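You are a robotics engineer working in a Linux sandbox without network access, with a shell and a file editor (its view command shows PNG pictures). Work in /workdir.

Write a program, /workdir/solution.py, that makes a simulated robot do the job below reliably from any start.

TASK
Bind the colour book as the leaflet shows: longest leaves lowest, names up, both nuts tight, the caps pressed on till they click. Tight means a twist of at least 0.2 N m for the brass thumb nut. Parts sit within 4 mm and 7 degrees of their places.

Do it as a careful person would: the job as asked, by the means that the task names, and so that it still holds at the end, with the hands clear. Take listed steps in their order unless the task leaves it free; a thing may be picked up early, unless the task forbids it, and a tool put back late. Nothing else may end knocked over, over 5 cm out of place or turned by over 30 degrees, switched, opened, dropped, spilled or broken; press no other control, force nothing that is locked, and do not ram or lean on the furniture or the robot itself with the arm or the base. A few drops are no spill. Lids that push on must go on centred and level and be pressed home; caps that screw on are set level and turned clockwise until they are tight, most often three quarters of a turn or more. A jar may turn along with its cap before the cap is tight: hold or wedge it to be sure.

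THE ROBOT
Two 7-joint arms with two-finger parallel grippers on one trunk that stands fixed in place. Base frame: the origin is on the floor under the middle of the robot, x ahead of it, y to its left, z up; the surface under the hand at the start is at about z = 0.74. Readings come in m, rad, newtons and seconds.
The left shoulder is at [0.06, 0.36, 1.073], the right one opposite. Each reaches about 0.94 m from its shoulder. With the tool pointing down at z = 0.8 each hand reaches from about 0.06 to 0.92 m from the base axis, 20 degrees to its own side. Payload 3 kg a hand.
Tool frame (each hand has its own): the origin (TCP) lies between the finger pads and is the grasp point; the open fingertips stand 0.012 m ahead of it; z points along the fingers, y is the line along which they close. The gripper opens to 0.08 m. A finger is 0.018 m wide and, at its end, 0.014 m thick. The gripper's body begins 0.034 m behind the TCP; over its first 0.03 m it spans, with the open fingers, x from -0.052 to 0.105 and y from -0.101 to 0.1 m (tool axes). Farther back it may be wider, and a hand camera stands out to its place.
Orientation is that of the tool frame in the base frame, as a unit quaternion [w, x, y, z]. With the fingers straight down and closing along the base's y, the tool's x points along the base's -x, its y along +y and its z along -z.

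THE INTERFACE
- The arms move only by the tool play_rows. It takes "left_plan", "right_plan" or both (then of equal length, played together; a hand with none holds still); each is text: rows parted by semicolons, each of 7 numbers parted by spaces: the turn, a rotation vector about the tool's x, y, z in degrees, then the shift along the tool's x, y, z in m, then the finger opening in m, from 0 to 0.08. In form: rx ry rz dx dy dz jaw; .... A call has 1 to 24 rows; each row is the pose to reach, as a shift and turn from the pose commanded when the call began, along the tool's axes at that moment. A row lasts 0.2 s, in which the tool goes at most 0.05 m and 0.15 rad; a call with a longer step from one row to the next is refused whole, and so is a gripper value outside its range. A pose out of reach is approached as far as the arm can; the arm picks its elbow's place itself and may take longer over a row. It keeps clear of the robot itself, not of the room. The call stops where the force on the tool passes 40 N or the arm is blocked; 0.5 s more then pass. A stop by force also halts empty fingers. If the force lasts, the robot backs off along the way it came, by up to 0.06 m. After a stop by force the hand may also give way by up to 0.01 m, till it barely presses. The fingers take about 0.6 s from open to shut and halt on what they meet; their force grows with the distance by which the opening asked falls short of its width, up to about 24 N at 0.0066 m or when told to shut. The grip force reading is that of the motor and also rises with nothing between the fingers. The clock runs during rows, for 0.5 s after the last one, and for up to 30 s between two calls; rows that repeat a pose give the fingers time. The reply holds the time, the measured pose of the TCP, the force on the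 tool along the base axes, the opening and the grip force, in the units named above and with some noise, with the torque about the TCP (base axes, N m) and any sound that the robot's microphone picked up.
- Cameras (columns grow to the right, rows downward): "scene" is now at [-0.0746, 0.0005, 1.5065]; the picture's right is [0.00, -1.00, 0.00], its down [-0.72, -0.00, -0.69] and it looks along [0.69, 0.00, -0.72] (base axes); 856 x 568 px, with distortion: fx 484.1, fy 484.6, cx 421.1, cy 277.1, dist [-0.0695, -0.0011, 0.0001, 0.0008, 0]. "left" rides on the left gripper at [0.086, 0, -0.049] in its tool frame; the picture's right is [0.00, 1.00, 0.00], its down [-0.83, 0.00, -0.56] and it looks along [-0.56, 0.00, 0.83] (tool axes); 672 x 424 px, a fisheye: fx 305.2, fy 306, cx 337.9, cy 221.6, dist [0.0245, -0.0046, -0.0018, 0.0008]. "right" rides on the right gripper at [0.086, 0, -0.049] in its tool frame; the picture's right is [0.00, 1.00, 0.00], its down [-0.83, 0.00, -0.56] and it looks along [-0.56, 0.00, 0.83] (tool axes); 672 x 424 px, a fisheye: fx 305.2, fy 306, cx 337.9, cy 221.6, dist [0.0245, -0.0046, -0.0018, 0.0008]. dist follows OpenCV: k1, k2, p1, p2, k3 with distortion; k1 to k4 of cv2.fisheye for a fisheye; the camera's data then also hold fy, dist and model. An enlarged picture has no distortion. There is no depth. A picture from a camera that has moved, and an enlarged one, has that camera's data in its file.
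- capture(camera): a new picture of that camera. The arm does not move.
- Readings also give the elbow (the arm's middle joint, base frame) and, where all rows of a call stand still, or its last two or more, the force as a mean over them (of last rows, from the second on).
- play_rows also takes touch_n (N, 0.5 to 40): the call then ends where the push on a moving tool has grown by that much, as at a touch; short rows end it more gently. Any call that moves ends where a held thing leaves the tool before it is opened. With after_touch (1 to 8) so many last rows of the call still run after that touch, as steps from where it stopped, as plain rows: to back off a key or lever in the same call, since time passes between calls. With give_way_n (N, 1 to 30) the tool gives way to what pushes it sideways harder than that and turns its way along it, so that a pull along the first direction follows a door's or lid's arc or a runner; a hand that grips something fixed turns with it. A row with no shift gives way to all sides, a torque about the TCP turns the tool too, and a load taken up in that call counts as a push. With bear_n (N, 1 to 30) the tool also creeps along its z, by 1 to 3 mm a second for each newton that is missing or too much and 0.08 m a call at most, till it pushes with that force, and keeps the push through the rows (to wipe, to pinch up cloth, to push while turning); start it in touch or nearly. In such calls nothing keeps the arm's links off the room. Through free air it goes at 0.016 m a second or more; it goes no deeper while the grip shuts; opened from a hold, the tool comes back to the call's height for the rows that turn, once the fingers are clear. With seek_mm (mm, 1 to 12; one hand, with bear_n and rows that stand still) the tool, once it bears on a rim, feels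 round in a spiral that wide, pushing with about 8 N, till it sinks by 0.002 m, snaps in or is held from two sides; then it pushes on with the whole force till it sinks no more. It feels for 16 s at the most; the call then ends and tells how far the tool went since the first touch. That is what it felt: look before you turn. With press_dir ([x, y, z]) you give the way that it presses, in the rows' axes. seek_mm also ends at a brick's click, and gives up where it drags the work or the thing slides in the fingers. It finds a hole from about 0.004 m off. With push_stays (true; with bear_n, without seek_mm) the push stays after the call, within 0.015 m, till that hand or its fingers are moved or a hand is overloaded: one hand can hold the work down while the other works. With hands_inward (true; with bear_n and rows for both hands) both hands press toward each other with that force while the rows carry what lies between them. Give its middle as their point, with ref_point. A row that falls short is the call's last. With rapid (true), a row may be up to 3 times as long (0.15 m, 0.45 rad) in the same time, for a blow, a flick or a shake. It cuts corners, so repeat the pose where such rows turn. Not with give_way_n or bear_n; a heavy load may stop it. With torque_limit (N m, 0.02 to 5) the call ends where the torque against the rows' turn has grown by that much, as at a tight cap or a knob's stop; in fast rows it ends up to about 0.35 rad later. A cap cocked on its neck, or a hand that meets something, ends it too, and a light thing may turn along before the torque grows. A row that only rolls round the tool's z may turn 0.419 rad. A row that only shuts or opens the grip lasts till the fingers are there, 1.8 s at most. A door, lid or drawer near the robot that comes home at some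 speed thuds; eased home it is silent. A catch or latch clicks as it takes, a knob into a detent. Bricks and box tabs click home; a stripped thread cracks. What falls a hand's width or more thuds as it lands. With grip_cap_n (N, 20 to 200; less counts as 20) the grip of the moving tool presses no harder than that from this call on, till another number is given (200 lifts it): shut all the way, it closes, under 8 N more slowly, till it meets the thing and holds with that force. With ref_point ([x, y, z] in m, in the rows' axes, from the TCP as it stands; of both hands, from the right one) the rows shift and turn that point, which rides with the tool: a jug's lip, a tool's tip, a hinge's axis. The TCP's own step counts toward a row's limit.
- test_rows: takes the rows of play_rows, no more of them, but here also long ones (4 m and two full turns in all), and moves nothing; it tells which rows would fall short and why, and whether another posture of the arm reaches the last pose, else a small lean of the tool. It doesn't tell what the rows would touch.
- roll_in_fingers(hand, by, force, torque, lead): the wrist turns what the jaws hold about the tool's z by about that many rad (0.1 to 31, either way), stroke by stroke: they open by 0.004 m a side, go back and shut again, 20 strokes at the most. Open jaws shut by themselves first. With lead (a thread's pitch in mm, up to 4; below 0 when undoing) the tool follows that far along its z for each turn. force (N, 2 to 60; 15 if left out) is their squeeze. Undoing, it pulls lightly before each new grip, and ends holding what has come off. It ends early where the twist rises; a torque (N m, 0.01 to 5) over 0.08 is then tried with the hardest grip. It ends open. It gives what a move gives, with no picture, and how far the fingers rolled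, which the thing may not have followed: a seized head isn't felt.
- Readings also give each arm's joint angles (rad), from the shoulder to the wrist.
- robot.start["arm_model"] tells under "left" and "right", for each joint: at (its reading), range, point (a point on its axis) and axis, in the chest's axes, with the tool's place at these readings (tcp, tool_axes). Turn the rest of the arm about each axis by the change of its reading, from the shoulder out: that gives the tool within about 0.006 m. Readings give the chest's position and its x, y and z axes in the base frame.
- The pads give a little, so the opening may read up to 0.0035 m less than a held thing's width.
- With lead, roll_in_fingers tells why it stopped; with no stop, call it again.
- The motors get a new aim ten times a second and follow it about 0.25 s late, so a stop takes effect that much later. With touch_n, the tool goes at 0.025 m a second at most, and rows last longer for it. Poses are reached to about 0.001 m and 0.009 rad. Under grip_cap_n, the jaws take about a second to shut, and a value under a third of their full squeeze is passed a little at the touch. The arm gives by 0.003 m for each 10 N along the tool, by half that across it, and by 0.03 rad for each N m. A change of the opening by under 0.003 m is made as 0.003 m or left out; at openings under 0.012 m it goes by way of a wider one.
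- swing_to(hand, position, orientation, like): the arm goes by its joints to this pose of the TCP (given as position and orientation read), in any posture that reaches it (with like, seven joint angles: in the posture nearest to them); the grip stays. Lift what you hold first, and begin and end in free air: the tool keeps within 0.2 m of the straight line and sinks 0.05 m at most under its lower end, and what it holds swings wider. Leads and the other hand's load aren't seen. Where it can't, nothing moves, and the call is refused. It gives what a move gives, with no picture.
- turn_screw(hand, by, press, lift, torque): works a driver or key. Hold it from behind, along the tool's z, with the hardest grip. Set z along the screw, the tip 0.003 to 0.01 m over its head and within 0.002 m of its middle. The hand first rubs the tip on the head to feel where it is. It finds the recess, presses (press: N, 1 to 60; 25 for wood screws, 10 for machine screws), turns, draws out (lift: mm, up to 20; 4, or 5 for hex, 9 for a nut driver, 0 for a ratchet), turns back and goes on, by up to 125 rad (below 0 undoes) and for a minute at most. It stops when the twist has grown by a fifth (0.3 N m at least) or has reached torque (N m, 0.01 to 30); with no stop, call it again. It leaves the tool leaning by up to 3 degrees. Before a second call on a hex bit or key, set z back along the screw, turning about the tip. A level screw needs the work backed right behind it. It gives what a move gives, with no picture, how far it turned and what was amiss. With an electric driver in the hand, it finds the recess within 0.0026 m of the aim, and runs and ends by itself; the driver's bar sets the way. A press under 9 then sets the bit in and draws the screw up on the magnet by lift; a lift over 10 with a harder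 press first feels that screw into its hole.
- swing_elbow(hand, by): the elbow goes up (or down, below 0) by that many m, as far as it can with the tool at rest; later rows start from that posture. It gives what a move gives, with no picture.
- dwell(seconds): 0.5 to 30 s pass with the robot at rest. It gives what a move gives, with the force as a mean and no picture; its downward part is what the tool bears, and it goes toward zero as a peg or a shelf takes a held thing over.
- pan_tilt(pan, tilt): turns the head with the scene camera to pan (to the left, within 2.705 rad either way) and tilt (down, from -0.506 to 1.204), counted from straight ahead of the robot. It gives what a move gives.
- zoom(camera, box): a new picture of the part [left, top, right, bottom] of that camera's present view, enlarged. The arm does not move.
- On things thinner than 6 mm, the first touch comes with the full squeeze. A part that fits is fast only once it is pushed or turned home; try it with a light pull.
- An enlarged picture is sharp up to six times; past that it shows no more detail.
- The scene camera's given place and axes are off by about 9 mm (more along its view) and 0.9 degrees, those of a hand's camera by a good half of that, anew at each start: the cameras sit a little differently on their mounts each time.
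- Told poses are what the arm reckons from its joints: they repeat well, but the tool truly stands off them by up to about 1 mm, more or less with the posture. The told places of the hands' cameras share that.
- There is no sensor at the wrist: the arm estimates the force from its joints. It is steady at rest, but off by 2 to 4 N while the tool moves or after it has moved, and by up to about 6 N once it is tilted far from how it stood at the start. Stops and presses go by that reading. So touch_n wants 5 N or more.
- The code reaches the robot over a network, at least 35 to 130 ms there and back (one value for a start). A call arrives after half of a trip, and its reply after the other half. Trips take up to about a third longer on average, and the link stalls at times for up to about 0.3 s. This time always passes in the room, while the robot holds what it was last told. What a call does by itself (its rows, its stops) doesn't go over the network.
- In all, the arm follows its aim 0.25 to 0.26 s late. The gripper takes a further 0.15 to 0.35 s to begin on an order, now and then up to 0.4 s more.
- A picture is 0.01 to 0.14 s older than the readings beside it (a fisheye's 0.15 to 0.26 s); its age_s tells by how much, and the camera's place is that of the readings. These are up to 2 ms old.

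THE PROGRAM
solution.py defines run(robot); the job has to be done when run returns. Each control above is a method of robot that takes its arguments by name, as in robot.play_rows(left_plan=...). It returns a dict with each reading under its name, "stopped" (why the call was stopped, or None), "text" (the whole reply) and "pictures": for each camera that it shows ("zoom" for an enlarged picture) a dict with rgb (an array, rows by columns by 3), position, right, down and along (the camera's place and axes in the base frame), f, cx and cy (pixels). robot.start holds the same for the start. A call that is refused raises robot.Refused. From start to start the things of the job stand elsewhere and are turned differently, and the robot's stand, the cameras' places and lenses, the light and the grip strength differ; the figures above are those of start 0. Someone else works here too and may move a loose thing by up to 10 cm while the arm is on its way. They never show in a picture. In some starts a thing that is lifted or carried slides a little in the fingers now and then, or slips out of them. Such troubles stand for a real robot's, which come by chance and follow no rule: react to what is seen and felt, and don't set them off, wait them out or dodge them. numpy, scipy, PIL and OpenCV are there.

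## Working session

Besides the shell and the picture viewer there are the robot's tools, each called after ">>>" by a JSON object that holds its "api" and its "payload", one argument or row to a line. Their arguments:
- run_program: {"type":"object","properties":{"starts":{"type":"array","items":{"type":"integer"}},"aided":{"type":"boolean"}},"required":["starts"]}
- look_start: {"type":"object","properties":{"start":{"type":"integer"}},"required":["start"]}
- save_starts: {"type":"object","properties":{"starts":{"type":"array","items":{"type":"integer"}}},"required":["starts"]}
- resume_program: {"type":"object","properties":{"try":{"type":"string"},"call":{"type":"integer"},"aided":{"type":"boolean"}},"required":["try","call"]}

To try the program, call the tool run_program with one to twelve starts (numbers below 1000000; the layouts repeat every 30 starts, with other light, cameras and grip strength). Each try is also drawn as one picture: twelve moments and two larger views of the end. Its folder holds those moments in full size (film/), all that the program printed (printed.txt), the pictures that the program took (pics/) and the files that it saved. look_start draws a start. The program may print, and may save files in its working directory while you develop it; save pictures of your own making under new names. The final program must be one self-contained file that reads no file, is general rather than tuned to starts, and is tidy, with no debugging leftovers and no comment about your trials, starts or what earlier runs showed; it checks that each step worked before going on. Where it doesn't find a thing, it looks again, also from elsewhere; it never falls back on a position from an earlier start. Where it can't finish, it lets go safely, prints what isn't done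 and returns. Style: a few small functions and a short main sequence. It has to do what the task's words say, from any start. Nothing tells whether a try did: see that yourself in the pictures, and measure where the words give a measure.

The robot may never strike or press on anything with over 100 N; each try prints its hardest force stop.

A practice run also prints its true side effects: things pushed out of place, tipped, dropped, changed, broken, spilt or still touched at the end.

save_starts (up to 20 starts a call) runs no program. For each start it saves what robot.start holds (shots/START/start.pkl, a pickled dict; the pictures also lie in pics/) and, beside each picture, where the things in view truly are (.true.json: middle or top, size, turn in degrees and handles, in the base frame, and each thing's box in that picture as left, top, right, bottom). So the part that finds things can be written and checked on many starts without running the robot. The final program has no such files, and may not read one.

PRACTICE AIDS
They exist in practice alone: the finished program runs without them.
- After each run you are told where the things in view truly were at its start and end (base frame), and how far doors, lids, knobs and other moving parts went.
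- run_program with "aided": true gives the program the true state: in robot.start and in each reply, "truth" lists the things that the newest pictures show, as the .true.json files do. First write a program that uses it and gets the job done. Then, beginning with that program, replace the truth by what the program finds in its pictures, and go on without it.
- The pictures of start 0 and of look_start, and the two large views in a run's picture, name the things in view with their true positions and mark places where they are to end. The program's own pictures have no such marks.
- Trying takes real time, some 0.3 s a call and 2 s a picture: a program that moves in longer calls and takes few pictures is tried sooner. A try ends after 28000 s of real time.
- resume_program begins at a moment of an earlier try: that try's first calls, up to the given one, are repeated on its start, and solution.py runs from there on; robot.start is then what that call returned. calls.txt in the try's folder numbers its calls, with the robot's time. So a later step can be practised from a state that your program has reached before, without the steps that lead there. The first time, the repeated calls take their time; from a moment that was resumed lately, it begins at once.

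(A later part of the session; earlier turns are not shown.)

```bash
cd /workdir; cat src/e_stack.py src/h_bench.py src/i_main.py
```

```text
# ---------------------------------------------------------------- stacking the leaves and the bar

PAD_DEPTH = 0.003
CLEAR = THREAD_TIP + 0.008


@dataclass
class Grip:
    """Where the pads' lowest corner takes a plate (in its frame), and the hand's yaw from the plate's, and lean.

    The tip is how far the plate's far edge is raised at its seat, which lets the arm reach farther."""
    point: np.ndarray
    turn: float
    lean: float
    tip: float = 0.0

    def on(self, T, arm):
        attitude = arm.pose_of(T @ Pose(np.zeros(3), self.turn, self.lean).matrix)
        yaw = wrap(attitude.yaw, arm.bearing(T[:3, 3]) + 140 * arm.outward)
        return pose_putting(pad_corner(attitude.lean), carry(T, self.point), yaw, attitude.lean, attitude.roll)

    def at(self, seat):
        return seat @ frame([-BAR_THICK / 2 * np.radians(self.tip), 0, 0], pitch=-self.tip)


def grips_for(plate, arm):
    """Ways to hold a plate by its long sides, the handiest first."""
    depth = -plate.thick - PAD_DEPTH
    if plate.is_bar:
        return [Grip(np.array([0, 0, depth]), -90 * arm.outward, lean, tip) for tip in (0, 2, 4) for lean in (25, 33, 42)]
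    handy = min(plate.length / 2 - LEAF_HEAD, 0.045) + 0.005
    return [Grip(np.array([-back, 0, depth]), 0.0, lean) for lean in (25, 33, 40)
            for back in np.arange(handy, plate.length - LEAF_HEAD - 0.003, 0.006)]


def choose_grip(bench, plate, seat):
    """The first arm and grip that are in reach and clear of the posts, both where the plate lies and at its seat."""
    def room(way):
        arm, grip = way
        poses = [grip.on(T, arm) for T in (plate.T, arm.board @ grip.at(seat))]
        gaps = [clearance(pose, plate.gape, post_lines(arm.board)) - 0.009 for pose in poses]
        return min(0, *gaps, *(LONGEST_STRETCH - arm.stretch(pose) for pose in poses))
    way = max(((arm, grip) for arm in bench.nearest(plate.middle) for grip in grips_for(plate, arm)), key=room)  #DBG
    log('grip', way[0].side, way[1].point, way[1].lean, way[1].tip, round(room(way), 4))  #DBG
    return max(((arm, grip) for arm in bench.nearest(plate.middle) for grip in grips_for(plate, arm)), key=room)


def head_of(plate):
    """Points that frame a plate's holes."""
    corners = plate.corners * [1, 1.2, 1] + np.outer([1, 1, 0, 0], [0.006, 0, 0])
    corners[:, 0] = np.maximum(corners[:, 0], -0.035)
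    return carry(plate.T, corners)


def pick_plate(arm, plate, grip):
    """Look at a plate once more and take it; gives its frame in the tool's."""
    arm.travel(grip.on(plate.T, arm).shifted(0.025 * UP), jaw=plate.gape, height=CLEAR + 0.016)
    seen = fit_plate(arm.look(head_of(plate)), plate, LYING, (0.004, 0.002, 0.001))
    if seen is None:
        raise Trouble(f"{plate.name} is no longer where it was")
    log('pick', plate.length, seen.T[:3, 3], heading(seen.T[:, 0]))  #DBG
    pose = grip.on(seen.T, arm)
    arm.reach(pose.shifted(0.014 * UP), within=0.002)
    if not arm.go(pose, touch_n=10):
        arm.go(arm.asked.shifted(0.001 * UP))
    if arm.off(pose) > 0.007 or not arm.grip(plate.width - 0.0045, plate.width + 0.0025):
        raise Trouble(f"{plate.name} is not to be gripped")
    held = np.linalg.inv(arm.T) @ seen.T
    held[1, 3] -= carry(held, grip.point)[1]
    return held


def pose_for(arm, held, place):
    """The pose that brings a held plate's frame onto another."""
    return arm.pose_of(place @ np.linalg.inv(held))


def seen_in_hand(arm, view, plate, held):
    guess = Plate(plate.length, arm.T @ held)
    seen = fit_plate(view, guess, HELD, (0.005, 0.003, 0.0015, 0.001), doubt=0.15)
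    log('   in hand', seen and step_between(guess.T, seen.T) * [57, 57, 57, 1e3, 1e3, 1e3], guess.shares)  #DBG
    return seen and np.linalg.inv(arm.T) @ seen.T


def line_up(arm, plate, held, seat):
    """Hold a plate just short of its posts and measure both in one picture; gives its frame in the tool's."""
    posts = POSTS[np.abs(POSTS[:, 1] - seat[1, 3]) < (0.05 if plate.is_bar else 0.02)]
    for back in (0.028, 0.036, 0.044):
        short = arm.board @ frame([-back, 0, CLEAR + plate.thick - BOARD - seat[2, 3]]) @ seat
        arm.travel(pose_for(arm, held, short), height=pose_for(arm, held, short).position[2])
        view = arm.look(np.vstack([head_of(Plate(plate.length, short)), carry(arm.board, posts + [0.01, 0, 0])]))
        seen, board = seen_in_hand(arm, view, plate, held), fit_board(view, arm.board, posts)
        if seen is not None and board is not None:
            arm.note_board(board)
            return seen
    raise Trouble(f"{plate.name} and its posts are not to be made out")


def thread_on(arm, plate, held, seat):
    """Bring a held plate's holes over their posts, slide it down them and let it go just over its seat."""
    for _ in range(3):
        held = line_up(arm, plate, held, seat)
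        down = pose_for(arm, held, arm.board @ seat)
        tips = down.shifted((PLAIN_TIP - BOARD - seat[2, 3] + plate.thick) * UP)
        arm.reach(tips.shifted(0.006 * UP), within=0.0015)
        arm.go(tips.shifted(-0.003 * UP), speed=0.1, touch_n=15)
        now = seen_in_hand(arm, arm.look(head_of(Plate(plate.length, arm.T @ held))), plate, held)
        if not arm.stopped and now is not None and np.linalg.norm(step_between(held, now)[3:]) < 0.002:
            arm.go(down.shifted((PAD_DEPTH + 0.002) * UP), speed=0.2, touch_n=15)
            arm.fingers(arm.width + 0.007)
            arm.reach(arm.asked.at_height(CLEAR + 0.016))
            return
        held = held if now is None else now
        arm.reach(tips.shifted(0.012 * UP))
    raise Trouble(f"{plate.name} does not go over its posts")


def is_seated(arm, plate, seat):
    """Whether the hand's camera sees a plate lie flat on its seat."""
    guess = Plate(plate.length, arm.board @ seat)
    seen = fit_plate(arm.look(head_of(guess)), guess, HELD, doubt=0.15)
    log('   seated', seen and step_between(guess.T, seen.T) * [57, 57, 57, 1e3, 1e3, 1e3], guess.shares)  #DBG
    return seen is not None and abs(step_between(guess.T, seen.T)[5]) < 0.55 * plate.thick


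def seek_plate(bench, plate):
    """Look for a plate round where it was and then all over the tray, where it may lie on anything."""
    board = bench.board
    spots = [carry(board, [x, y, 0]) for x in (-0.17, -0.03) for y in np.linspace(-0.36, 0.36, 7)]
    for spot in [plate.middle] + sorted(spots, key=lambda spot: np.linalg.norm(spot - plate.middle)):
        arm = bench.nearest(spot)[0]
        arm.take_turn()
        arm.travel(arm.within_reach(arm.looking_at(spot, 0.22)), jaw=0.08)
        view = arm.look()
        for seen in (seen for z in (LEAF_REST, MAT + plate.thick) for seen in find_plates(view, z, LOOSE)):
            on_posts = np.linalg.norm((seen.T[:3, 3] - board[:3, 3])[:2]) < 0.045 and abs(seen.T[0, 3] - board[0, 3]) < 0.004
            if bench.is_like(seen, plate) and not on_posts:
                arm.travel(arm.within_reach(arm.looking_at(seen.middle, 0.15, lean=10.0)))
                seen = fit_plate(arm.look(), seen, LOOSE, (0.005, 0.003, 0.0015, 0.001), doubt=0.15)
                log('sought', plate.name, seen and (seen.T[:3, 3], Rotation.from_matrix(seen.T[:3, :3]).as_euler("ZYX", degrees=True)))  #DBG
                if seen is not None:
                    return seen.T
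    raise Trouble(f"{plate.name} is not to be found")


def lay_plate(bench, plate, seat, again):
    """Take a plate to its seat, which is given in the board's frame."""
    log('PLATE', plate.name, seat[:3, 3], again)  #DBG
    if again:
        arm = bench.nearest((bench.board @ seat)[:3, 3])[0]
        locate_board(arm)
        if is_seated(arm, plate, seat):
            return
        plate.T = seek_plate(bench, plate)
    arm, grip = choose_grip(bench, plate, seat)
    arm.take_turn()
    thread_on(arm, plate, pick_plate(arm, plate, grip), grip.at(seat))
    if not is_seated(arm, plate, seat):
        raise Trouble(f"{plate.name} is not seen on its seat")


# ---------------------------------------------------------------- the job

class Bench:
    """The two arms and what is known of the loose things on the table."""

    def __init__(self, robot):
        self.left, self.right = self.arms = Arm(robot, "left"), Arm(robot, "right")
        self.left.partner, self.right.partner = self.right, self.left
        self.pairs, self.bar, self.rests = [], None, []
        self.loose, self.tried, self.wanted = [], [], [NUT, NUT, CAP, CAP]

    @property
    def board(self):
        return self.left.board

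    def nearest(self, place):
        return sorted(self.arms, key=lambda arm: np.linalg.norm(place - arm.shoulder))

    def is_like(self, seen, plate):
        """Whether a plate in a picture has the length and the colour of one that was seen before."""
        twins = [leaf for pair in self.pairs for leaf in pair if leaf.length == plate.length] or [plate]
        return seen.length == plate.length and plate is min(twins, key=lambda leaf: abs(leaf.redness - seen.redness))

    def obstacles(self, but=None):
        return np.vstack([book_points(self.board), leaflet_points(self.board), rest_points(self.rests),
                          *(part.hull for part in self.loose if part is not but)])

    def free_spot(self):
        """Between the rests of a long leaf, where both arms reach best."""
        spots = [carry(leaf.T, [0.004 - leaf.length / 2, 0, 0]) * [1, 1, 0] + MAT * UP
                 for leaf in self.rests if leaf.length >= LENGTHS[2]]
        spots = [spot for spot in spots if all(np.linalg.norm(spot - part.middle) > 0.05 for part in self.loose)]
        return min(spots, key=lambda spot: np.linalg.norm(spot - self.left.shoulder) / 2
                   + np.linalg.norm(spot - self.right.shoulder))

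    def stand_clear(self):
        for arm in sorted(self.arms, key=lambda arm: arm.width < 0.005):
            try:
                arm.let_go()
            except Trouble as trouble:
                print(f"While the {arm.side} hand stands clear: {trouble}.")

    def persist(self, step, *arguments):
        """Do a step; after trouble, let go and have the step look at things afresh."""
        for attempt in range(5):
            try:
                return step(self, *arguments, again=attempt > 0)
            except Trouble as trouble:
                print(f"Trouble: {trouble}.")
                log('TROUBLE', trouble)  #DBG
                self.stand_clear()
        raise Trouble("five attempts have failed")


def stack_leaves(bench):
    bench.persist(take_stock)
    for level, pair in enumerate(bench.pairs, 1):
        for leaf, side in zip(pair, (1, -1)):
            bench.persist(lay_plate, leaf, frame([0, side * 1.5 * PITCH, level * LEAF_THICK]))


def lay_bar(bench):
    bench.persist(lay_plate, bench.bar, frame([0, 0, BAR_SEAT - BOARD]))


def screw_nuts_on(bench):
    for post in POSTS[[3, 0]]:
        bench.persist(put_on_post, NUT, post)
        bench.wanted.remove(NUT)
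    for post in POSTS[[0, 3]]:
        bench.persist(tighten, post)


def press_caps_on(bench):
    for post in POSTS[[2, 1]]:
        bench.persist(put_on_post, CAP, post)
        bench.wanted.remove(CAP)
        bench.persist(press_home, post)


def run(robot):
    bench, stages = Bench(robot), [stack_leaves, lay_bar, screw_nuts_on, press_caps_on]
    try:
        while stages:
            stages[0](bench)
            stages.pop(0)
        print("The book is bound.")
    except Trouble as trouble:
        print(f"Not done, as {trouble}:", ", ".join(stage.__name__.replace("_", " ") for stage in stages))
    bench.stand_clear()
```

```bash
cd /workdir; cat src/f_small.py; cat dev/t19.py; cat dev/m18.py; cat tools/res.sh tools/build.sh; ls dev; cat dev/resume.py 2>/dev/null
```

```text
# ---------------------------------------------------------------- finding the nuts and caps

def brassiness(colours):
    orange, yellow = colours[..., 0] - colours[..., 1], colours[..., 1] - colours[..., 2]
    glare = np.maximum(colours[..., 0] - np.log(212), 0)
    return cv2.GaussianBlur(np.minimum(yellow - orange, yellow + 3 * orange - 0.3) + 3 * glare, (0, 0), 0.8)


def darkness(colours):
    return cv2.GaussianBlur(-colours.max(-1), (0, 0), 0.8)


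@dataclass(frozen=True)
class Kind:
    """A round part. Its rims are (radius, height over the grip's middle, way their face looks); the first two
    bound the wall that is gripped. Its middle lies at one point of the tool to mount it, at another to turn it."""
    name: str
    rims: tuple
    likeness: object
    mount_point: tuple
    turn_point: tuple

    @property
    def radius(self):
        return self.rims[0][0]

    def depth(self, axes):
        """How far the part reaches below its middle when its axis points this way."""
        axes = np.asarray(axes).T
        return np.max([radius * np.hypot(axes[0], axes[1]) - height * axes[2] for radius, height, _ in self.rims], 0)


NUT = Kind("nut", ((0.0127, 0.005, 1), (0.0127, -0.005, -1), (0.0075, -0.010, -1), (0.0036, 0.005, 1), (0.0036, -0.010, -1)),
           brassiness, (-0.004, 0, 0.008), (0, 0, 0.008))
CAP = Kind("cap", ((0.0071, 0.0045, 1), (0.0071, -0.0075, -1), (0.004, 0.0075, 1), (0.0033, -0.0075, -1)),
           darkness, (-0.007, 0, 0.0118), (0, 0, 0.0095))


@dataclass(eq=False)
class Part:
    """A nut or cap, with its axis towards its top, and a picture of the ground round it."""
    kind: Kind
    middle: np.ndarray
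    axis: np.ndarray
    ground: View = None

    @property
    def is_upright(self):
        return tilt_of(self.axis) < 15

    @property
    def hull(self):
        across = Rotation.align_vectors([self.axis], [UP])[0].apply(spokes(12))
        return np.vstack([self.middle + radius * across + height * self.axis for radius, height, _ in self.kind.rims])

    def moved(self, T):
        return Part(self.kind, carry(T, self.middle), T[:3, :3] @ self.axis)


class EdgeMap:
    """How clear an edge a picture has at each spot round a place, for each of eight directions."""
    STEP, HALF = 0.00025, 128

    def __init__(self, view, place):
        self.eye, self.range = view.T[:3, 3], np.linalg.norm(place - view.T[:3, 3])
        self.facing = Rotation.align_vectors([place - self.eye], [UP])[0].as_matrix()
        ticks = np.arange(-self.HALF, self.HALF) * self.STEP
        points = place + np.stack(np.broadcast_arrays(ticks[:, None], ticks, 0.0), -1) @ self.facing.T
        du, dv = np.gradient(cv2.GaussianBlur(view.colours(points), (0, 0), 0.8), axis=(0, 1))
        slopes = np.array([np.linalg.norm(du * c + dv * s, axis=2) for c, s, _ in spokes(16)[:8]])
        self.sharp = np.tanh(np.maximum(slopes - 0.7 * np.roll(slopes, 4, 0), 0) / 0.06) * view.sees(points)
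        self.soft = self.sharp

    def soften(self, blur):
        size = blur / self.STEP
        widened = ndimage.maximum_filter(self.sharp, (1, int(size) | 1, int(size) | 1))
        self.soft = ndimage.gaussian_filter(widened, (0, size / 2, size / 2))

    def cells(self, points):
        X = (points - self.eye) @ self.facing
        return X[..., :2] / X[..., 2:] * self.range / self.STEP + self.HALF

    def support(self, points, tangents):
        cells = self.cells(points)
        run = self.cells(points + 1e-4 * tangents) - cells
        direction = np.round(np.arctan2(-run[..., 0], run[..., 1]) / np.pi * 8).astype(int) % 8
        cells = np.clip(np.round(cells).astype(int), 0, 2 * self.HALF - 1)
        return self.soft[direction, cells[..., 0], cells[..., 1]]


def contours(kind, middles, axes, eye):
    """For many poses of a part: points on its rims and flanks, their tangents, and whether the eye sees them."""
    sight = unit(eye - middles)
    facing, aside = (axes * sight).sum(1)[:, None], unit(np.cross(axes, sight))
    middles, axes, aside, ahead = (v[:, None] for v in (middles, axes, aside, np.cross(aside, axes)))
    pieces = []
    for k, (radius, height, face) in enumerate(kind.rims):
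        c, s = spokes(int(8 + 1200 * radius)).T[:2, :, None]
        seen = (face * facing > 0.15) | ((s.T > 0.05) & (k < 2) & (face * facing > -0.9))
        pieces.append((middles + height * axes + radius * (c * aside + s * ahead), c * ahead - s * aside, seen))
    heights = np.linspace(kind.rims[0][1], kind.rims[1][1], 7)[1:-1, None]
    for side in (-kind.radius, kind.radius):
        pieces.append((middles + heights * axes + side * aside, axes + 0 * heights, np.abs(facing + 0 * heights.T) < 0.9))
    return [np.hstack(column) for column in zip(*pieces)]


def fit_part(views, kind, middles, axes, fixed=np.zeros(3), sway=1.0):
    """Improve many guesses by chance steps, none along `fixed`; gives the best part and how well it matches."""
    maps, chance = [EdgeMap(view, middles.mean(0)) for view in views], np.random.default_rng(0)

    def match(middles, axes):
        shares = []
        for edges in maps:
            points, tangents, seen = contours(kind, middles, axes, edges.eye)
            shares.append((edges.support(points, tangents) * seen).sum(1) / (seen.sum(1) + 10))
        return np.mean(shares, axis=0)

    for blur, kept in ((1.5, 200), (1.1, 120), (0.8, 60), (0.6, 30), (0.4, 15), (0.3, 8), (0.3, 4)):
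        for edges in maps:
            edges.soften(blur / 1000)
        best = np.argsort(-match(middles, axes))[:kept]
        shifts, turns = chance.normal(0, 0.0006 * blur, (2, len(best), max(20, 1200 // kept), 3))
        shifts[:, 0] = turns[:, 0] = 0
        middles = middles[best, None] + shifts - (shifts @ fixed)[..., None] * fixed
        axes = unit(axes[best, None] + sway * turns / kind.radius)
        scores = match(middles.reshape(-1, 3), axes.reshape(-1, 3)).reshape(len(best), -1)
        middles, axes = (v[np.arange(len(best)), scores.argmax(1)] for v in (middles, axes))
    best = scores.max(1).argmax()
    log('fit_part', kind.name, middles[best], 'tilt %.0f to %.0f score %.2f' % (tilt_of(axes[best]), heading(axes[best]), scores.max()))  #DBG
    return Part(kind, middles[best], axes[best], views[0]), scores.max()


def seen_near(view, part, fixed=None, least=0.4, sway=1.0):
    """The part as one picture shows it close to where it is thought to be, or None.

    One picture leaves one direction open; unless another is given, that is the line of sight."""
    fixed = unit(part.middle - view.T[:3, 3] if fixed is None else fixed)
    shifts = np.random.default_rng(0).normal(0, 0.002, (600, 3))
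    middles = part.middle + shifts - np.outer(shifts @ fixed, fixed)
    seen, score = fit_part([view], part.kind, middles, np.tile(part.axis, (600, 1)), fixed, sway)
    return seen if score > least else None


def around(place, reach):
    return place + reach * np.vstack([np.eye(3), -np.eye(3)])


def examine(arm, kind, place):
    """Look at a place from above and from two sides; gives the part that rests there, or None."""
    views = []
    for turn, lean, distance in ((0, 30, 0.16), (120, -15, 0.18), (240, -15, 0.18)):
        pose = arm.looking_at(place, distance, arm.bearing(place) + turn * arm.outward, lean)
        arm.travel(arm.within_reach(pose), jaw=0.04, height=0.845)
        views.append(arm.look(around(place, 0.042)))
    chance, count = np.random.default_rng(0), 9000
    axes = unit(chance.normal(size=(count, 3)))
    axes[::6], axes[1::12] = UP, -UP
    middles = place + chance.uniform(-0.009, 0.009, (count, 3))
    middles[:, 2] = chance.choice([TABLE, MAT], count) + 0.001 + kind.depth(axes)
    part, score = fit_part(views, kind, middles, axes)
    return part if score > 0.47 else None


def blobs(view, kind):
    """Places where a spot of this kind's size and colour stands out, with how clearly it does."""
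    points, colours = view.from_above(MAT + 0.004, 0.2, 0.001)
    likeness = kind.likeness(colours)
    disc = cv2.getStructuringElement(cv2.MORPH_ELLIPSE, (9, 9))
    core = cv2.GaussianBlur(likeness, (0, 0), 4) if kind is NUT else cv2.erode(likeness, disc)
    offsets = np.round(spokes(12)[:, :2] * (kind.radius + 0.0075) * 1000).astype(int)
    strength = np.sort([core - np.roll(likeness, k, (0, 1)) for k in offsets], axis=0)[2] * view.sees(points)
    tops = (strength == ndimage.maximum_filter(strength, 15)) & (strength > 0.25)
    return list(zip(points[tops], strength[tops]))


def likely_places(views, kind):
    """Where parts of a kind may lie, the likeliest first: a spot counts for more if two views agree on it."""
    found = sorted((blob for view in views for blob in blobs(view, kind)), key=lambda blob: -blob[1])
    ranked = []
    for place, _ in found:
        if all(np.linalg.norm(place - other) > 0.015 for _, other in ranked):
            alike = [(strength, other) for other, strength in found if np.linalg.norm(place - other) < 0.015]
            ranked.append((sum(strength for strength, _ in alike[:2]), np.mean([other for _, other in alike], axis=0)))
    ranked.sort(key=lambda item: -item[0])
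    log('likely', kind.name, *['%.2f(%.3f,%.3f)' % (s, *p[:2]) for s, p in ranked[:7]])  #DBG
    return [place for score, place in ranked if score > 0.4]


def find_parts(bench, wanted):
    """Look over the table, one stretch after another, till as many loose parts are found as `wanted` lists."""
    found = []
    for arm, sides in ((bench.right, (0.25, 0.43)), (bench.right, (0.10, 0.34, 0.52)), (bench.left, (0.12, 0.32))):
        arm.take_turn()
        views = []
        for k, side in enumerate(sides):
            for back in (0.17, -0.03)[::(-1) ** k]:
                place = arm.board[:3, 3] + [-back, side * arm.outward, MAT - BOARD]
                arm.travel(arm.within_reach(arm.looking_at(place, 0.23)), jaw=0.08)
                views.append(arm.look())
        for kind in (NUT, CAP):
            places = [place for place in likely_places(views, kind) if place[0] < arm.board[0, 3] + LEAFLET]
            for place in places[:5]:
                known = [part.middle for part in found if part.kind is kind]
                if len(known) < wanted.count(kind) and all(np.linalg.norm(place - p) > 0.018 for p in known):
                    part = examine(arm, kind, place)
                    found += [part] if part and all(np.linalg.norm(part.middle - p) > 0.01 for p in known) else []
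        if len(found) == len(wanted):
            break
    return found
exec(open('/workdir/dev/load.py').read())
import pickle
class R: pass
r=R(); r.start=pickle.load(open(glob.glob('/workdir/shots/*/start.pkl')[0],'rb'))
b=Bench(r)
def window(arm,board,post,lean,back,lift):
    others=carry(board,np.vstack([np.linspace(p*[1,1,0],p,30) for p in POSTS[1:3]]))
    ok=[]
    for turn in range(18,171,4):
        yaw=turn*arm.outward
        corner=carry(board,post)*[1,1,0]+(BAR_SEAT+lift)*UP+back*np.array([np.cos(np.radians(yaw)),np.sin(np.radians(yaw)),0])
        pose=pose_putting(pad_corner(lean),corner,yaw,lean)
        if arm.stretch(pose)<LONGEST_STRETCH and clearance(pose,NUT_GAPE,others)>0.0048: ok.append(turn)
    return (ok[0],ok[-1]) if ok else None
for bx,by,k in ((0.833,0.07,3),(0.833,0.048,3),(0.783,0.12,3),(0.783,0.07,3),(0.783,0.02,3),(0.833,0.12,3),(0.88,0.02,3)):
    board=frame([bx,by,BOARD])
    for arm in b.arms:
        print(bx,by,arm.side,'%.3f'%np.linalg.norm((carry(board,POSTS[k])-arm.shoulder)[:2]))
        for back,lift in ((0,0.003),(0.004,0.003),(0.004,0.005)):
            print('    ',back,lift,[(lean,window(arm,board,POSTS[k],lean,back,lift)) for lean in (0.01,-10,-20,-30,-35,-40,-45) if window(arm,board,POSTS[k],lean,back,lift)])


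def run(robot):
    bench = resumed(robot)
    try:
        screw_nuts_on(bench)
        press_caps_on(bench)
    except Trouble as t:
        print('FAILED', t)
    bench.stand_clear()
#!/bin/bash
# res.sh run main.py : dev build whose run() starts from a resumed moment; calibration is taken from that run's log
cd /workdir
python3 - "$1" > /tmp/state.py <<'P'
import sys,re,numpy as np
L=open(f'/workdir/runs/{sys.argv[1]}/log.txt',errors='replace').read()
c=re.findall(r'calib \d+ \[(.*?)\] \[(.*?)\]',L)
fx=[list(np.radians(np.array(a.split(),float)))+list(np.array(b.split(),float)[:3]/1e3) for a,b in c]
b=re.findall(r'fit_board \[(.*?)\] (\S+)',L)[-1]
print('\n\nFIX =',[[float(v) for v in f] for f in fx]); print('BOARD0 =',[float(v) for v in b[0].split()],',',b[1])
lv={}
for l,p,h in re.findall(r'\n   (\d+) \[(.*?)\] (\S+) \S+',L):
    p=[float(v) for v in p.split()]
    if int(l)!=132: lv.setdefault((int(l),round(p[1]*50)),(int(l)/1000,p,float(h)))
print('LEAVES =',list(lv.values()))
print('''
class Resumed:
    def __init__(self, robot):
        self.r = robot
        self.start = dict(robot.capture(camera='left'))
        self.start['pictures'] = {**self.start['pictures'], **robot.capture(camera='right')['pictures']}
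        self.start = {**robot.dwell(seconds=0.5), 'pictures': self.start['pictures']}
    def __getattr__(self, k): return getattr(self.r, k)

def resumed(robot):
    robot = Resumed(robot)
    bench = Bench(robot); left, right = bench.arms
    bench.rests = [Plate(l, frame(p, h)) for l, p, h in LEAVES]
    for arm, fix in zip((left, right), FIX):
        arm.fix, arm.board, arm.jaw = np.array(fix), frame(*BOARD0), round(arm.width, 3)
    return bench
''')
P
cat src/*.py /tmp/state.py $2 > solution.py; python3 -m py_compile solution.py
#!/bin/bash
# build.sh [extra main]  -> dev build ; build.sh final -> stripped
cd /workdir
if [ "$1" = final ]; then cat src/*.py | grep -v '#DBG' > solution.py; else cat src/*.py $1 > solution.py; fi
python3 -m py_compile solution.py
base0.py
e1.py
e2.py
e3.py
fixes020.pkl
load.py
m1.py
m10.py
m11.py
m12.py
m13.py
m14.py
m15.py
m16.py
m17.py
m18.py
m19.py
m2.py
m3.py
m4.py
m5.py
m6.py
m7.py
m8.py
m9.py
t1.py
t10.py
t11.py
t12.py
t13.py
t14.py
t15.py
t16.py
t17.py
t18.py
t19.py
t2.py
t3.py
t4.py
t5.py
t6.py
t7.py
t8.py
t9.py
vis0.py
```

```bash
cd /workdir; ls runs | tail -5; ls runs/047_start2 | grep -v shot | head -20; grep -n "TIGHTEN\|stroke" runs/047_start2/log.txt; awk '/TIGHTEN right/{f=1} f' runs/047_start2/log.txt | sed -n 1,60p | cut -c1-220
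```

```text
043_start4
044_start4
045_start4
046_start4
047_start2
calls.txt
film
film.png
log.txt
pics
printed.txt
solution.py
141:TIGHTEN left
158:stroke [138.2818 -20.       0.    ] [ 90.2818 -20.       0.    ] 7
571:TIGHTEN right
589:stroke [-98.1768 -48.       0.    ] [-138.1768  -48.        0.    ] 6
929:TIGHTEN right
986:TIGHTEN right
1043:TIGHTEN right
1100:TIGHTEN right
TIGHTEN right
    l 5 err [0.3 0.3 0.3] -0.1 -0.0 at [0.8349 0.1189 0.9303] 0 22 -0.0 f [-0.7 -2.9 -1.6] w 0.0356 j [ 0.2  0.8  0.2  1.3 -0.4  0.7 -2.6] 1142.5   
    l 13 err [ 0.3  0.6 -0.2] -0.2 0.0 at [0.6203 0.4606 0.9798] 40 10 -0.2 f [ 0.  -2.4 -0.6] w 0.0356 j [-0.2  0.1  0.1  2.2 -0.2  0.7 -2.5] 1145.7   
    r 16 err [ 3.  -1.1 -0.9] -0.4 -0.1 at [0.7977 0.0688 0.8691] -1 28 -0.2 f [-1.3  0.5 -0.6] w 0.03 j [ 0.6  1.1 -0.1  1.  -0.3  0.7 -2.3] 1149.6   
    r 4 err [ 2.3 -0.8 -0.2] -0.4 -0.1 at [0.797  0.0691 0.8302] -1 28 -0.2 f [-1.6 -2.  -0.9] w 0.03 j [ 0.6  1.2 -0.1  1.  -0.3  0.6 -2.3] 1151.0   
  shot 30
contrast 0.88
fit_board [0.8321 0.0703 0.7614] -0.18 96 0.98
    r 6 err [ 0.8 -0.5 -0.1] -0.0 0.3 at [0.7978 0.0686 0.9299] -1 28 -0.2 f [-0.5 -3.  -1.8] w 0.03 j [ 0.6  1.  -0.1  1.  -0.3  0.7 -2.4] 1153.5   
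    r 16 err [ 1.  -0.6 -0.9] 0.1 -0.0 at [ 0.621  -0.4606  0.9791] -40 10 0.1 f [-1.1 -0.5 -1.3] w 0.03 j [ 0.1  0.1 -0.3  2.2 -0.1  0.7 -2.5] 1157.3   
    l 18 err [ 1.3 -0.3 -0.8] 0.4 0.1 at [0.6968 0.1233 0.8692] 144 -15 0.1 f [-1.5 -0.8  0. ] w 0.0 j [ 0.4  0.6 -0.   1.9  0.2  0.4 -0.4] 1161.6   
    l 5 err [ 0.3  0.4 -0.3] 0.4 0.1 at [0.6958 0.124  0.793 ] 144 -15 0.1 f [-1.3 -2.2 -0.4] w 0.0 j [ 0.3  0.7  0.   1.9  0.2  0.3 -0.4] 1163.2   
    l 8 err [ 0.3 -0.2  7.3] -0.1 0.2 at [0.6958 0.1234 0.7816] 143 -15 0.1 f [-3.6  0.3  0.5] w 0.0 j [ 0.3  0.7  0.   1.9  0.2  0.3 -0.5] 1164.9 {'touch_n': 6} stopped in row 5 (left hand): the force on the tool change
    l 6 err [ 3.3 -0.5  7.1] 0.0 -0.8 at [0.6945 0.1241 0.7807] 143 -16 -0.3 f [ 3.  -0.9 11.7] w 0.0 j [ 0.3  0.7  0.   1.9  0.2  0.3 -0.5] 1166.7   
    l 4 err [ 2.9 -0.5  9.7] 0.0 -0.9 at [0.6944 0.1241 0.7805] 143 -16 -0.5 f [-0.6 -0.3 16.1] w 0.0 j [ 0.3  0.7  0.   1.9  0.2  0.3 -0.5] 1168.1   
    r 17 err [-1.   0.2  0.3] 0.2 -0.1 at [0.8289 0.0194 0.8703] -122 -48 0.1 f [-2.6 -0.6 -1.3] w 0.0351 j [ 0.4  1.1  0.2  1.1  1.   0.4 -1.4] 1172.2   
    r 4 err [-0.  -0.1  0.4] 0.2 -0.1 at [0.8299 0.0191 0.8463] -122 -48 0.1 f [-2.9 -2.4 -1.5] w 0.0351 j [ 0.3  1.1  0.2  1.1  1.   0.4 -1.5] 1173.6   
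    r 6 err [-0.4 -0.1  0.1] 0.2 -0.1 at [0.8295 0.0191 0.821 ] -122 -48 0.1 f [-2.3 -1.5  0.4] w 0.0351 j [ 0.4  1.2  0.2  1.1  1.   0.4 -1.5] 1176.4 {'touch_n': 8}  
stroke [-98.1768 -48.       0.    ] [-138.1768  -48.        0.    ] 6
    r 4 err [-0.9  0.5  0.5] -0.2 -0.0 at [0.8305 0.0192 0.8214] -98 -48 0.0 f [-1.7 -0.7 -0.7] w 0.0351 j [ 0.3  1.3  0.2  0.7  0.8  0.9 -1.6] 1177.8   
    r 2 err [ 0.3 -0.8 -0.1] -0.0 0.2 at [0.8317 0.0179 0.8208] -98 -48 0.1 f [ 0.5 -3.5 -1.4] w 0.0251 j [ 0.3  1.3  0.1  0.7  0.8  0.9 -1.6] 1179.2   
    r 2 err [ 0.8 -0.3 -0.6] 0.2 -0.0 at [0.8312 0.0187 0.8203] -114 -48 -0.0 f [ 0.2 -2.3  0.4] w 0.0246 j [ 0.3  1.2  0.2  1.   0.9  0.5 -1.6] 1180.4   
X 16 0.0246 -0.12 [ 0.8 -0.3 -0.6] [-0.7 -0.6 16.7]
    r 2 err [ 0.5 -1.  -0.4] -0.1 -0.1 at [0.83   0.0185 0.8205] -130 -48 0.0 f [ 1.  -2.1 -0.4] w 0.0246 j [ 0.4  1.2  0.2  1.1  1.   0.2 -1.4] 1181.5   
X 32 0.0246 -0.03 [ 0.5 -1.  -0.4] [-0.8 -0.8 16.5]
    r 1 err [ 0.4 -1.2 -0.4] -0.0 -0.1 at [0.8296 0.0187 0.8205] -138 -48 0.1 f [ 0.2 -6.2  1.3] w 0.0246 j [ 0.4  1.2  0.1  1.1  1.   0.1 -1.3] 1182.3   
X 48 0.0246 0.24 [ 0.4 -1.2 -0.4] [-1.5 -0.1 16.7]
    r 6 err [-0.2  0.4 -0.8] -0.0 -0.2 at [0.8312 0.019  0.8201] -98 -48 0.1 f [-0.9 -1.6 -0.8] w 0.0346 j [ 0.3  1.3  0.2  0.7  0.8  0.9 -1.6] 1185.3   
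    r 2 err [-0.   0.2  0. ] 0.0 -0.2 at [0.8314 0.0188 0.8209] -98 -48 0.1 f [-2.6 -1.6 -1.5] w 0.0251 j [ 0.3  1.3  0.2  0.7  0.8  0.9 -1.6] 1186.7   
    r 2 err [ 0.7  0.7 -0.1] 0.0 -0.0 at [0.8311 0.0196 0.8208] -114 -48 0.1 f [2.6 0.1 1.2] w 0.0246 j [ 0.3  1.2  0.2  1.   0.9  0.5 -1.6] 1187.7   
X 16 0.0246 -0.06 [ 0.7  0.7 -0.1] [-1.  -0.7 16.4]
    r 2 err [ 0.6 -0.3 -0.3] 0.2 -0.2 at [0.8301 0.0191 0.8206] -130 -48 0.1 f [ 1.6 -0.1 -1. ] w 0.0246 j [ 0.4  1.2  0.2  1.1  1.   0.2 -1.4] 1188.9   
X 32 0.0246 -0.14 [ 0.6 -0.3 -0.3] [-0.7 -0.7 16.2]
    r 1 err [ 0.7 -0.7 -0.3] -0.0 -0.1 at [0.8299 0.0191 0.8206] -138 -48 0.1 f [ 1.7 -6.   1.6] w 0.0246 j [ 0.4  1.2  0.1  1.1  1.   0.1 -1.3] 1189.8   
X 48 0.0246 0.31 [ 0.7 -0.7 -0.3] [-1.7 -0.3 16.9]
    r 6 err [-0.2 -0.4 -0.9] 0.2 0.1 at [0.8312 0.0182 0.82  ] -98 -48 0.1 f [-2.  -0.7 -2.4] w 0.0348 j [ 0.3  1.4  0.2  0.7  0.8  0.9 -1.6] 1192.2   
    r 2 err [-0.5  1.  -0.3] -0.1 -0.0 at [0.8309 0.0196 0.8206] -98 -48 -0.1 f [-5.4 -0.1 -1.5] w 0.0251 j [ 0.3  1.3  0.2  0.7  0.8  0.9 -1.6] 1193.6   
    r 2 err [ 0.6  0.6 -0.3] -0.3 0.0 at [0.831  0.0195 0.8206] -114 -48 -0.1 f [-0.6  2.   0. ] w 0.0251 j [ 0.3  1.2  0.2  1.   0.9  0.5 -1.5] 1194.6   
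X 16 0.0251 -0.2 [ 0.6  0.6 -0.3] [-1.5 -0.7 16.7]
    r 2 err [ 1.  -0.5 -0.5] -0.2 -0.2 at [0.8305 0.0189 0.8204] -130 -48 -0.1 f [ 1.8 -1.9 -1.9] w 0.0251 j [ 0.4  1.2  0.1  1.1  1.   0.2 -1.4] 1195.8   
X 32 0.0251 0.1 [ 1.  -0.5 -0.5] [-0.4 -1.1 15.7]
    r 1 err [ 1.  -1.  -0.5] -0.2 -0.0 at [0.8302 0.0188 0.8204] -138 -48 -0.1 f [-0.6 -4.8 -2.3] w 0.0251 j [ 0.5  1.2  0.1  1.1  1.   0.1 -1.3] 1196.6   
X 48 0.0251 0.01 [ 1.  -1.  -0.5] [-1.8 -0.9 16.8]
    r 6 err [0.2 0.4 0.9] 0.1 0.1 at [0.8316 0.019  0.8218] -98 -48 -0.0 f [-0.7 -1.6  0.6] w 0.0351 j [ 0.3  1.4  0.2  0.7  0.8  0.9 -1.6] 1198.8   
    r 2 err [-0.7  1.7 -0.2] -0.0 -0.0 at [0.8307 0.0203 0.8207] -98 -48 -0.3 f [-6.7 -4.3  1.4] w 0.0251 j [ 0.3  1.4  0.2  0.7  0.8  0.9 -1.6] 1200.3   
    r 2 err [ 0.7  1.3 -0.2] -0.1 0.0 at [0.8311 0.0202 0.8207] -114 -48 -0.3 f [-0.4  2.3  0.6] w 0.0251 j [ 0.3  1.2  0.2  1.   0.9  0.5 -1.5] 1201.3   
X 16 0.0251 -0.25 [ 0.7  1.3 -0.2] [-0.7 -1.2 16.6]
    r 2 err [ 1.2 -0.4 -0.3] -0.0 0.0 at [0.8308 0.019  0.8206] -130 -48 -0.2 f [ 0.6 -0.3 -1.2] w 0.0251 j [ 0.4  1.2  0.2  1.1  1.   0.2 -1.4] 1202.3   
X 32 0.0251 -0.15 [ 1.2 -0.4 -0.3] [-1.1 -1.1 16.7]
    r 1 err [ 1.4 -1.2 -0.3] -0.2 0.1 at [0.8306 0.0186 0.8206] -138 -48 -0.2 f [ 1.7 -2.8 -1.1] w 0.0251 j [ 0.4  1.2  0.1  1.1  1.   0.1 -1.2] 1203.1   
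X 48 0.0251 0.02 [ 1.4 -1.2 -0.3] [-1.8 -0.7 17.7]
    r 6 err [0.5 0.3 0.6] -0.1 0.1 at [0.8321 0.0188 0.8215] -98 -48 -0.0 f [-3.2 -2.2 -1.1] w 0.0351 j [ 0.3  1.4  0.2  0.7  0.8  0.9 -1.6] 1205.4   
    r 2 err [-1.2  2.  -1. ] 0.0 0.0 at [0.8304 0.0205 0.8199] -98 -48 -0.3 f [-8.4 -1.1  0.6] w 0.0251 j [ 0.3  1.4  0.2  0.7  0.8  0.9 -1.6] 1206.8   
    r 2 err [-0.1  0.9 -1.1] 0.0 -0.0 at [0.8305 0.0197 0.8198] -114 -48 -0.1 f [-0.7  0.3 -0.3] w 0.0251 j [ 0.3  1.2  0.2  1.   0.9  0.5 -1.5] 1207.8   
X 16 0.0251 -0.09 [-0.1  0.9 -1.1] [-0.7 -2.1 15.5]
    r 2 err [ 0.8 -0.5 -1.3] -0.2 -0.1 at [0.8306 0.0188 0.8196] -130 -48 -0.0 f [-1.9 -5.6 -1.3] w 0.0251 j [ 0.4  1.2  0.2  1.1  1.   0.2 -1.4] 1209.6   
X 32 0.0251 -0.05 [ 0.8 -0.5 -1.3] [-1.4 -1.6 15.9]
    r 1 err [ 0.9 -1.3 -1.2] 0.8 -0.2 at [0.8303 0.0184 0.8197] -137 -48 -0.2 f [-1.9 -7.5 -0.1] w 0.0248 j [ 0.4  1.2  0.1  1.1  1.   0.1 -1.3] 1210.4   
X 48 0.0248 0.57 [ 0.9 -1.3 -1.2] [-0.3 -2.2 15.8]
    r 6 err [ 0.3 -0.1  0.1] -0.3 0.1 at [0.8319 0.0182 0.821 ] -98 -48 0.1 f [-2.  -1.2 -1. ] w 0.0348 j [ 0.3  1.3  0.2  0.7  0.8  0.8 -1.6] 1213.4   
```

```bash
cd /workdir; cat dev/load.py; python3 - <<'P'
import pickle,glob
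s=pickle.load(open(glob.glob('/workdir/shots/*/start.pkl')[0],'rb'))
print(s['arm_model']['right'])
P
sed -n '698,712p' runs/047_start2/calls.txt | cut -c1-160; tail -40 runs/047_start2/printed.txt | cut -c1-250
```

```text
import glob,os,json,sys
_src=''.join(open(f).read() for f in sorted(glob.glob('/workdir/src/*.py')))
_src=_src.replace("LOG = open('log.txt', 'a')","LOG = sys.stdout")
exec(compile(_src,'sol','exec'))
def pic(path):
    d=json.load(open(path.replace('.png','.json'))); d['rgb']=cv2.imread(path)[:,:,::-1].copy(); return d
import pickle
def shot(run,n):
    d=pickle.load(open('/workdir/runs/%s/shot%03d.pkl'%(run,n),'rb')); p=d['picture']; p['rgb']=cv2.imdecode(d['jpg'],1)
    return View(p,d['fix'],d['tool'],d['opening'])
def bgr(v): return v.picture['rgb'][:,:,::-1].copy()
def dots(im,v,pts,col=(0,0,255),s=1):
    for u in v.project(pts).reshape(-1,2)*s+(s-1)/2:
        if np.all(np.abs(u)<5000): cv2.circle(im,(int(round(u[0]*16)),int(round(u[1]*16))),16,col,-1,cv2.LINE_AA,4)
    return im
def sheet(ims,cols,path,w=None):
    if w: ims=[cv2.resize(i,(w,int(i.shape[0]*w/i.shape[1])),interpolation=cv2.INTER_AREA) for i in ims]
    H=max(i.shape[0] for i in ims); W=max(i.shape[1] for i in ims)
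    out=np.zeros((H*((len(ims)+cols-1)//cols),W*cols,3),np.uint8)
    for k,i in enumerate(ims): out[k//cols*H:k//cols*H+i.shape[0],k%cols*W:k%cols*W+i.shape[1]]=i
    cv2.imwrite(path,out)
{'at': [-0.04102, -0.29601, 0.00838, 2.44451, 0.00297, 0.99327, -0.03438], 'range': [[-2.86234, 2.86234], [-1.72788, 1.72788], [-2.86234, 2.86234], [0.10472, 3.03687], [-2.86234, 2.86234], [-0.57596, 3.12414], [-3.64774, 2.07694]], 'point': [[0.06, -0.36, 0.0], [0.06, -0.36, 0.0], [-0.0321, -0.3562, 0.3023], [0.0468, -0.3588, 0.3263], [0.4133, -0.3712, 0.1857], [0.4133, -0.3712, 0.1857], [0.5012, -0.3742, 0.0787]], 'axis': [[0.0, 0.0, 1.0], [0.0409, 0.9992, 0.0], [-0.2914, 0.0119, 0.9565], [0.033, 0.9995, -0.0024], [0.8372, -0.0289, -0.5461], [0.0346, 0.9994, 0.0], [-0.0002, 0.0, -1.0]], 'slides': [False, False, False, False, False, False, False], 'tcp': [0.5012, -0.3742, -0.0213], 'tool_axes': [[-1.0, 0.0001, 0.0002], [0.0001, 1.0, 0.0], [-0.0002, 0.0, -1.0]]}
698 1138.7 s play_rows
699 1140.3 s play_rows
700 1140.4 s zoom
701 1142.5 s play_rows
702 1145.7 s play_rows
703 1149.6 s play_rows
704 1151.0 s play_rows
705 1151.1 s zoom
706 1153.5 s play_rows
707 1157.3 s play_rows
708 1161.6 s play_rows
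709 1163.2 s play_rows
710 1164.9 s play_rows
711 1166.7 s play_rows
712 1168.1 s play_rows
Trouble: the board's posts are not to be made out.
Trouble: the board's posts are not to be made out.
Trouble: the board's posts are not to be made out.
Trouble: the board's posts are not to be made out.
Trouble: the board's posts are not to be made out.
FAILED five attempts have failed
```

```bash
cd /workdir; awk '/TIGHTEN right/{f++} f==1' runs/047_start2/log.txt | grep -E "^    r [12] err .* -(98|99|97|137|138|139) -4[789]|^    l " | awk 'NR>6' | sed -e 's/ j \[.*\] / /' | cut -c1-150 | awk 'NR%4<2' | head -70
```

```text
    l 4 err [ 2.9 -0.5  9.7] 0.0 -0.9 at [0.6944 0.1241 0.7805] 143 -16 -0.5 f [-0.6 -0.3 16.1] w 0.0 1168.1   
    r 2 err [-0.   0.2  0. ] 0.0 -0.2 at [0.8314 0.0188 0.8209] -98 -48 0.1 f [-2.6 -1.6 -1.5] w 0.0251 1186.7   
    r 1 err [ 0.7 -0.7 -0.3] -0.0 -0.1 at [0.8299 0.0191 0.8206] -138 -48 0.1 f [ 1.7 -6.   1.6] w 0.0246 1189.8   
    r 2 err [-0.7  1.7 -0.2] -0.0 -0.0 at [0.8307 0.0203 0.8207] -98 -48 -0.3 f [-6.7 -4.3  1.4] w 0.0251 1200.3   
    r 1 err [ 1.4 -1.2 -0.3] -0.2 0.1 at [0.8306 0.0186 0.8206] -138 -48 -0.2 f [ 1.7 -2.8 -1.1] w 0.0251 1203.1   
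    r 2 err [-1.1  1.9  0.3] 0.4 -0.1 at [0.8305 0.0202 0.8212] -98 -48 -0.2 f [-6.2 -0.5  0. ] w 0.0251 1214.8   
    r 1 err [ 1.2 -1.2 -0.1] -0.2 -0.1 at [0.8306 0.0183 0.8208] -138 -48 -0.0 f [-0.1 -4.  -0.3] w 0.0251 1217.7   
    r 2 err [-1.9  2.  -1.4] 0.1 0.1 at [0.8299 0.0199 0.8195] -98 -48 -0.1 f [-6.3  1.1  0. ] w 0.0251 1228.4   
    r 1 err [ 0.7 -1.8 -0.3] 0.8 -0.4 at [0.8303 0.0173 0.8206] -137 -48 -0.3 f [-4.4 -4.6 -1.1] w 0.0251 1231.2   
    r 2 err [-1.4  2.4 -0.1] 0.1 0.2 at [0.8304 0.0191 0.8208] -98 -48 -0.2 f [-7.2  0.1  0.3] w 0.0251 1242.7   
    r 1 err [ 0.9 -2.3  0.1] 0.9 -0.2 at [0.8305 0.0156 0.821 ] -137 -48 -0.2 f [-2.9 -7.7 -1.4] w 0.0248 1245.7   
    r 1 err [ 0.8 -3.  -0.4] 0.6 -0.3 at [0.8304 0.0142 0.8205] -138 -48 -0.1 f [-3.6 -6.4 -0.2] w 0.0248 1254.0   
    r 2 err [-1.4  2.  -0.5] 0.1 -0.3 at [0.8304 0.017  0.8204] -98 -48 -0.5 f [-6.6  0.4  0.9] w 0.0251 1258.5   
    r 1 err [ 0.8 -2.7 -0.4] 0.6 -0.2 at [0.8304 0.0127 0.8205] -138 -48 -0.3 f [-4.7 -6.8  0.1] w 0.0248 1268.3   
    r 2 err [-1.7  2.8 -0.8] -0.0 -0.3 at [0.8301 0.0162 0.8201] -98 -48 -0.2 f [-3.2  2.6 -0.9] w 0.0251 1272.5   
    r 1 err [ 1.2 -1.8  0.1] 0.3 -0.1 at [0.8308 0.0121 0.821 ] -138 -48 0.0 f [ 0.7 -0.6 -0.8] w 0.0248 1282.8   
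    r 2 err [-1.7  1.6 -0.5] -0.1 -0.1 at [0.8302 0.0139 0.8204] -98 -48 -0.6 f [-7.6  1.2  2.5] w 0.0251 1286.9   
    r 1 err [ 1.2 -1.6 -0.2] 0.1 -0.1 at [0.8309 0.0115 0.8207] -138 -48 -0.3 f [-1.7 -2.7 -0.1] w 0.0248 1296.7   
    r 2 err [-1.7  1.9  0.6] 0.0 0.1 at [0.8303 0.0135 0.8215] -98 -48 -0.2 f [-8.  -1.7  1.9] w 0.0248 1300.3   
    r 1 err [ 1.  -1.5 -0.5] 0.1 -0.2 at [0.831  0.0111 0.8204] -138 -48 -0.1 f [-1.7 -2.9  0.1] w 0.0248 1310.3   
    r 2 err [-1.2  2.1  0.7] 0.1 -0.3 at [0.8311 0.0133 0.8216] -98 -48 -0.3 f [-3.3  1.3 -1.2] w 0.0246 1313.7   
    r 1 err [ 0.9 -2.1 -0.2] 0.4 0.0 at [0.8312 0.01   0.8207] -138 -48 -0.5 f [-2.  -4.8 -0.2] w 0.0248 1324.8   
    r 2 err [-2.   1.3 -0.2] 0.2 -0.2 at [0.8305 0.0116 0.8207] -98 -48 -0.0 f [-6.2  0.1  1.6] w 0.0248 1328.8   
    r 1 err [ 0.9 -1.7 -0.5] 0.3 -0.2 at [0.8313 0.0097 0.8204] -138 -48 -0.0 f [-1.3 -3.4  0.7] w 0.0248 1338.1   
    r 2 err [-1.5  2.   0.6] 0.1 -0.3 at [0.8312 0.0118 0.8215] -98 -48 0.0 f [-9.1 -0.6  3.3] w 0.0246 1341.5   
    r 1 err [ 1.  -1.6 -0.6] -0.1 0.0 at [0.8318 0.0094 0.8203] -138 -48 -0.3 f [-0.7 -5.1 -1.4] w 0.0248 1352.4   
    r 2 err [-1.2  1.4  0.3] -0.1 -0.1 at [0.8318 0.0109 0.8212] -98 -48 -0.1 f [-6.2  0.2  1.2] w 0.0246 1356.3   
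    r 1 err [ 1.  -2.1  0.1] -0.0 0.0 at [0.832  0.0084 0.821 ] -138 -48 -0.3 f [-0.4 -4.3  1.4] w 0.0248 1366.8   
    r 2 err [-2.4  1.4 -0.8] 0.1 -0.0 at [0.8308 0.0102 0.8201] -98 -48 -0.0 f [-6.7  0.9 -0.9] w 0.0248 1371.4   
    r 1 err [ 0.4 -2.  -0.2] 0.6 -0.1 at [0.8314 0.0074 0.8207] -138 -48 -0.5 f [-2.  -6.3 -1.5] w 0.0248 1381.4   
    r 2 err [-1.9  2.8  0. ] -0.0 0.0 at [0.8313 0.0105 0.8209] -98 -48 -0.1 f [-7.2  0.4  0.6] w 0.0246 1385.5   
    r 1 err [ 1.  -1.9  0.3] 0.5 -0.2 at [0.832  0.0064 0.8212] -138 -48 -0.2 f [-0.8 -7.2 -0.9] w 0.0248 1396.2   
    r 2 err [-1.   2.4 -0.3] 0.3 -0.1 at [0.8322 0.0091 0.8206] -98 -48 -0.1 f [-7.7  0.4  0.2] w 0.0248 1401.4   
    r 1 err [ 1.5 -2.8  0.3] 0.7 -0.3 at [0.8326 0.0041 0.8212] -138 -48 -0.2 f [-1.4 -5.3 -0.4] w 0.0246 1411.3   
    r 2 err [-1.4  1.6  0.7] 0.2 -0.2 at [0.8322 0.0064 0.8216] -98 -48 -0.4 f [-5.3  0.2  0.3] w 0.0246 1415.4   
    l 7 err [-0.8  1.  -8.3] 0.1 0.7 at [0.6922 0.123  0.9217] 143 -15 0.1 f [-0.6 -1.5 -1.6] w 0.0 1435.4   
    l 17 err [-1.1 -0.1 -4.2] 0.2 -0.3 at [0.6189 0.4599 0.9758] 40 10 0.2 f [ 0.8 -1.5 -1.8] w 0.0 1439.4   
```

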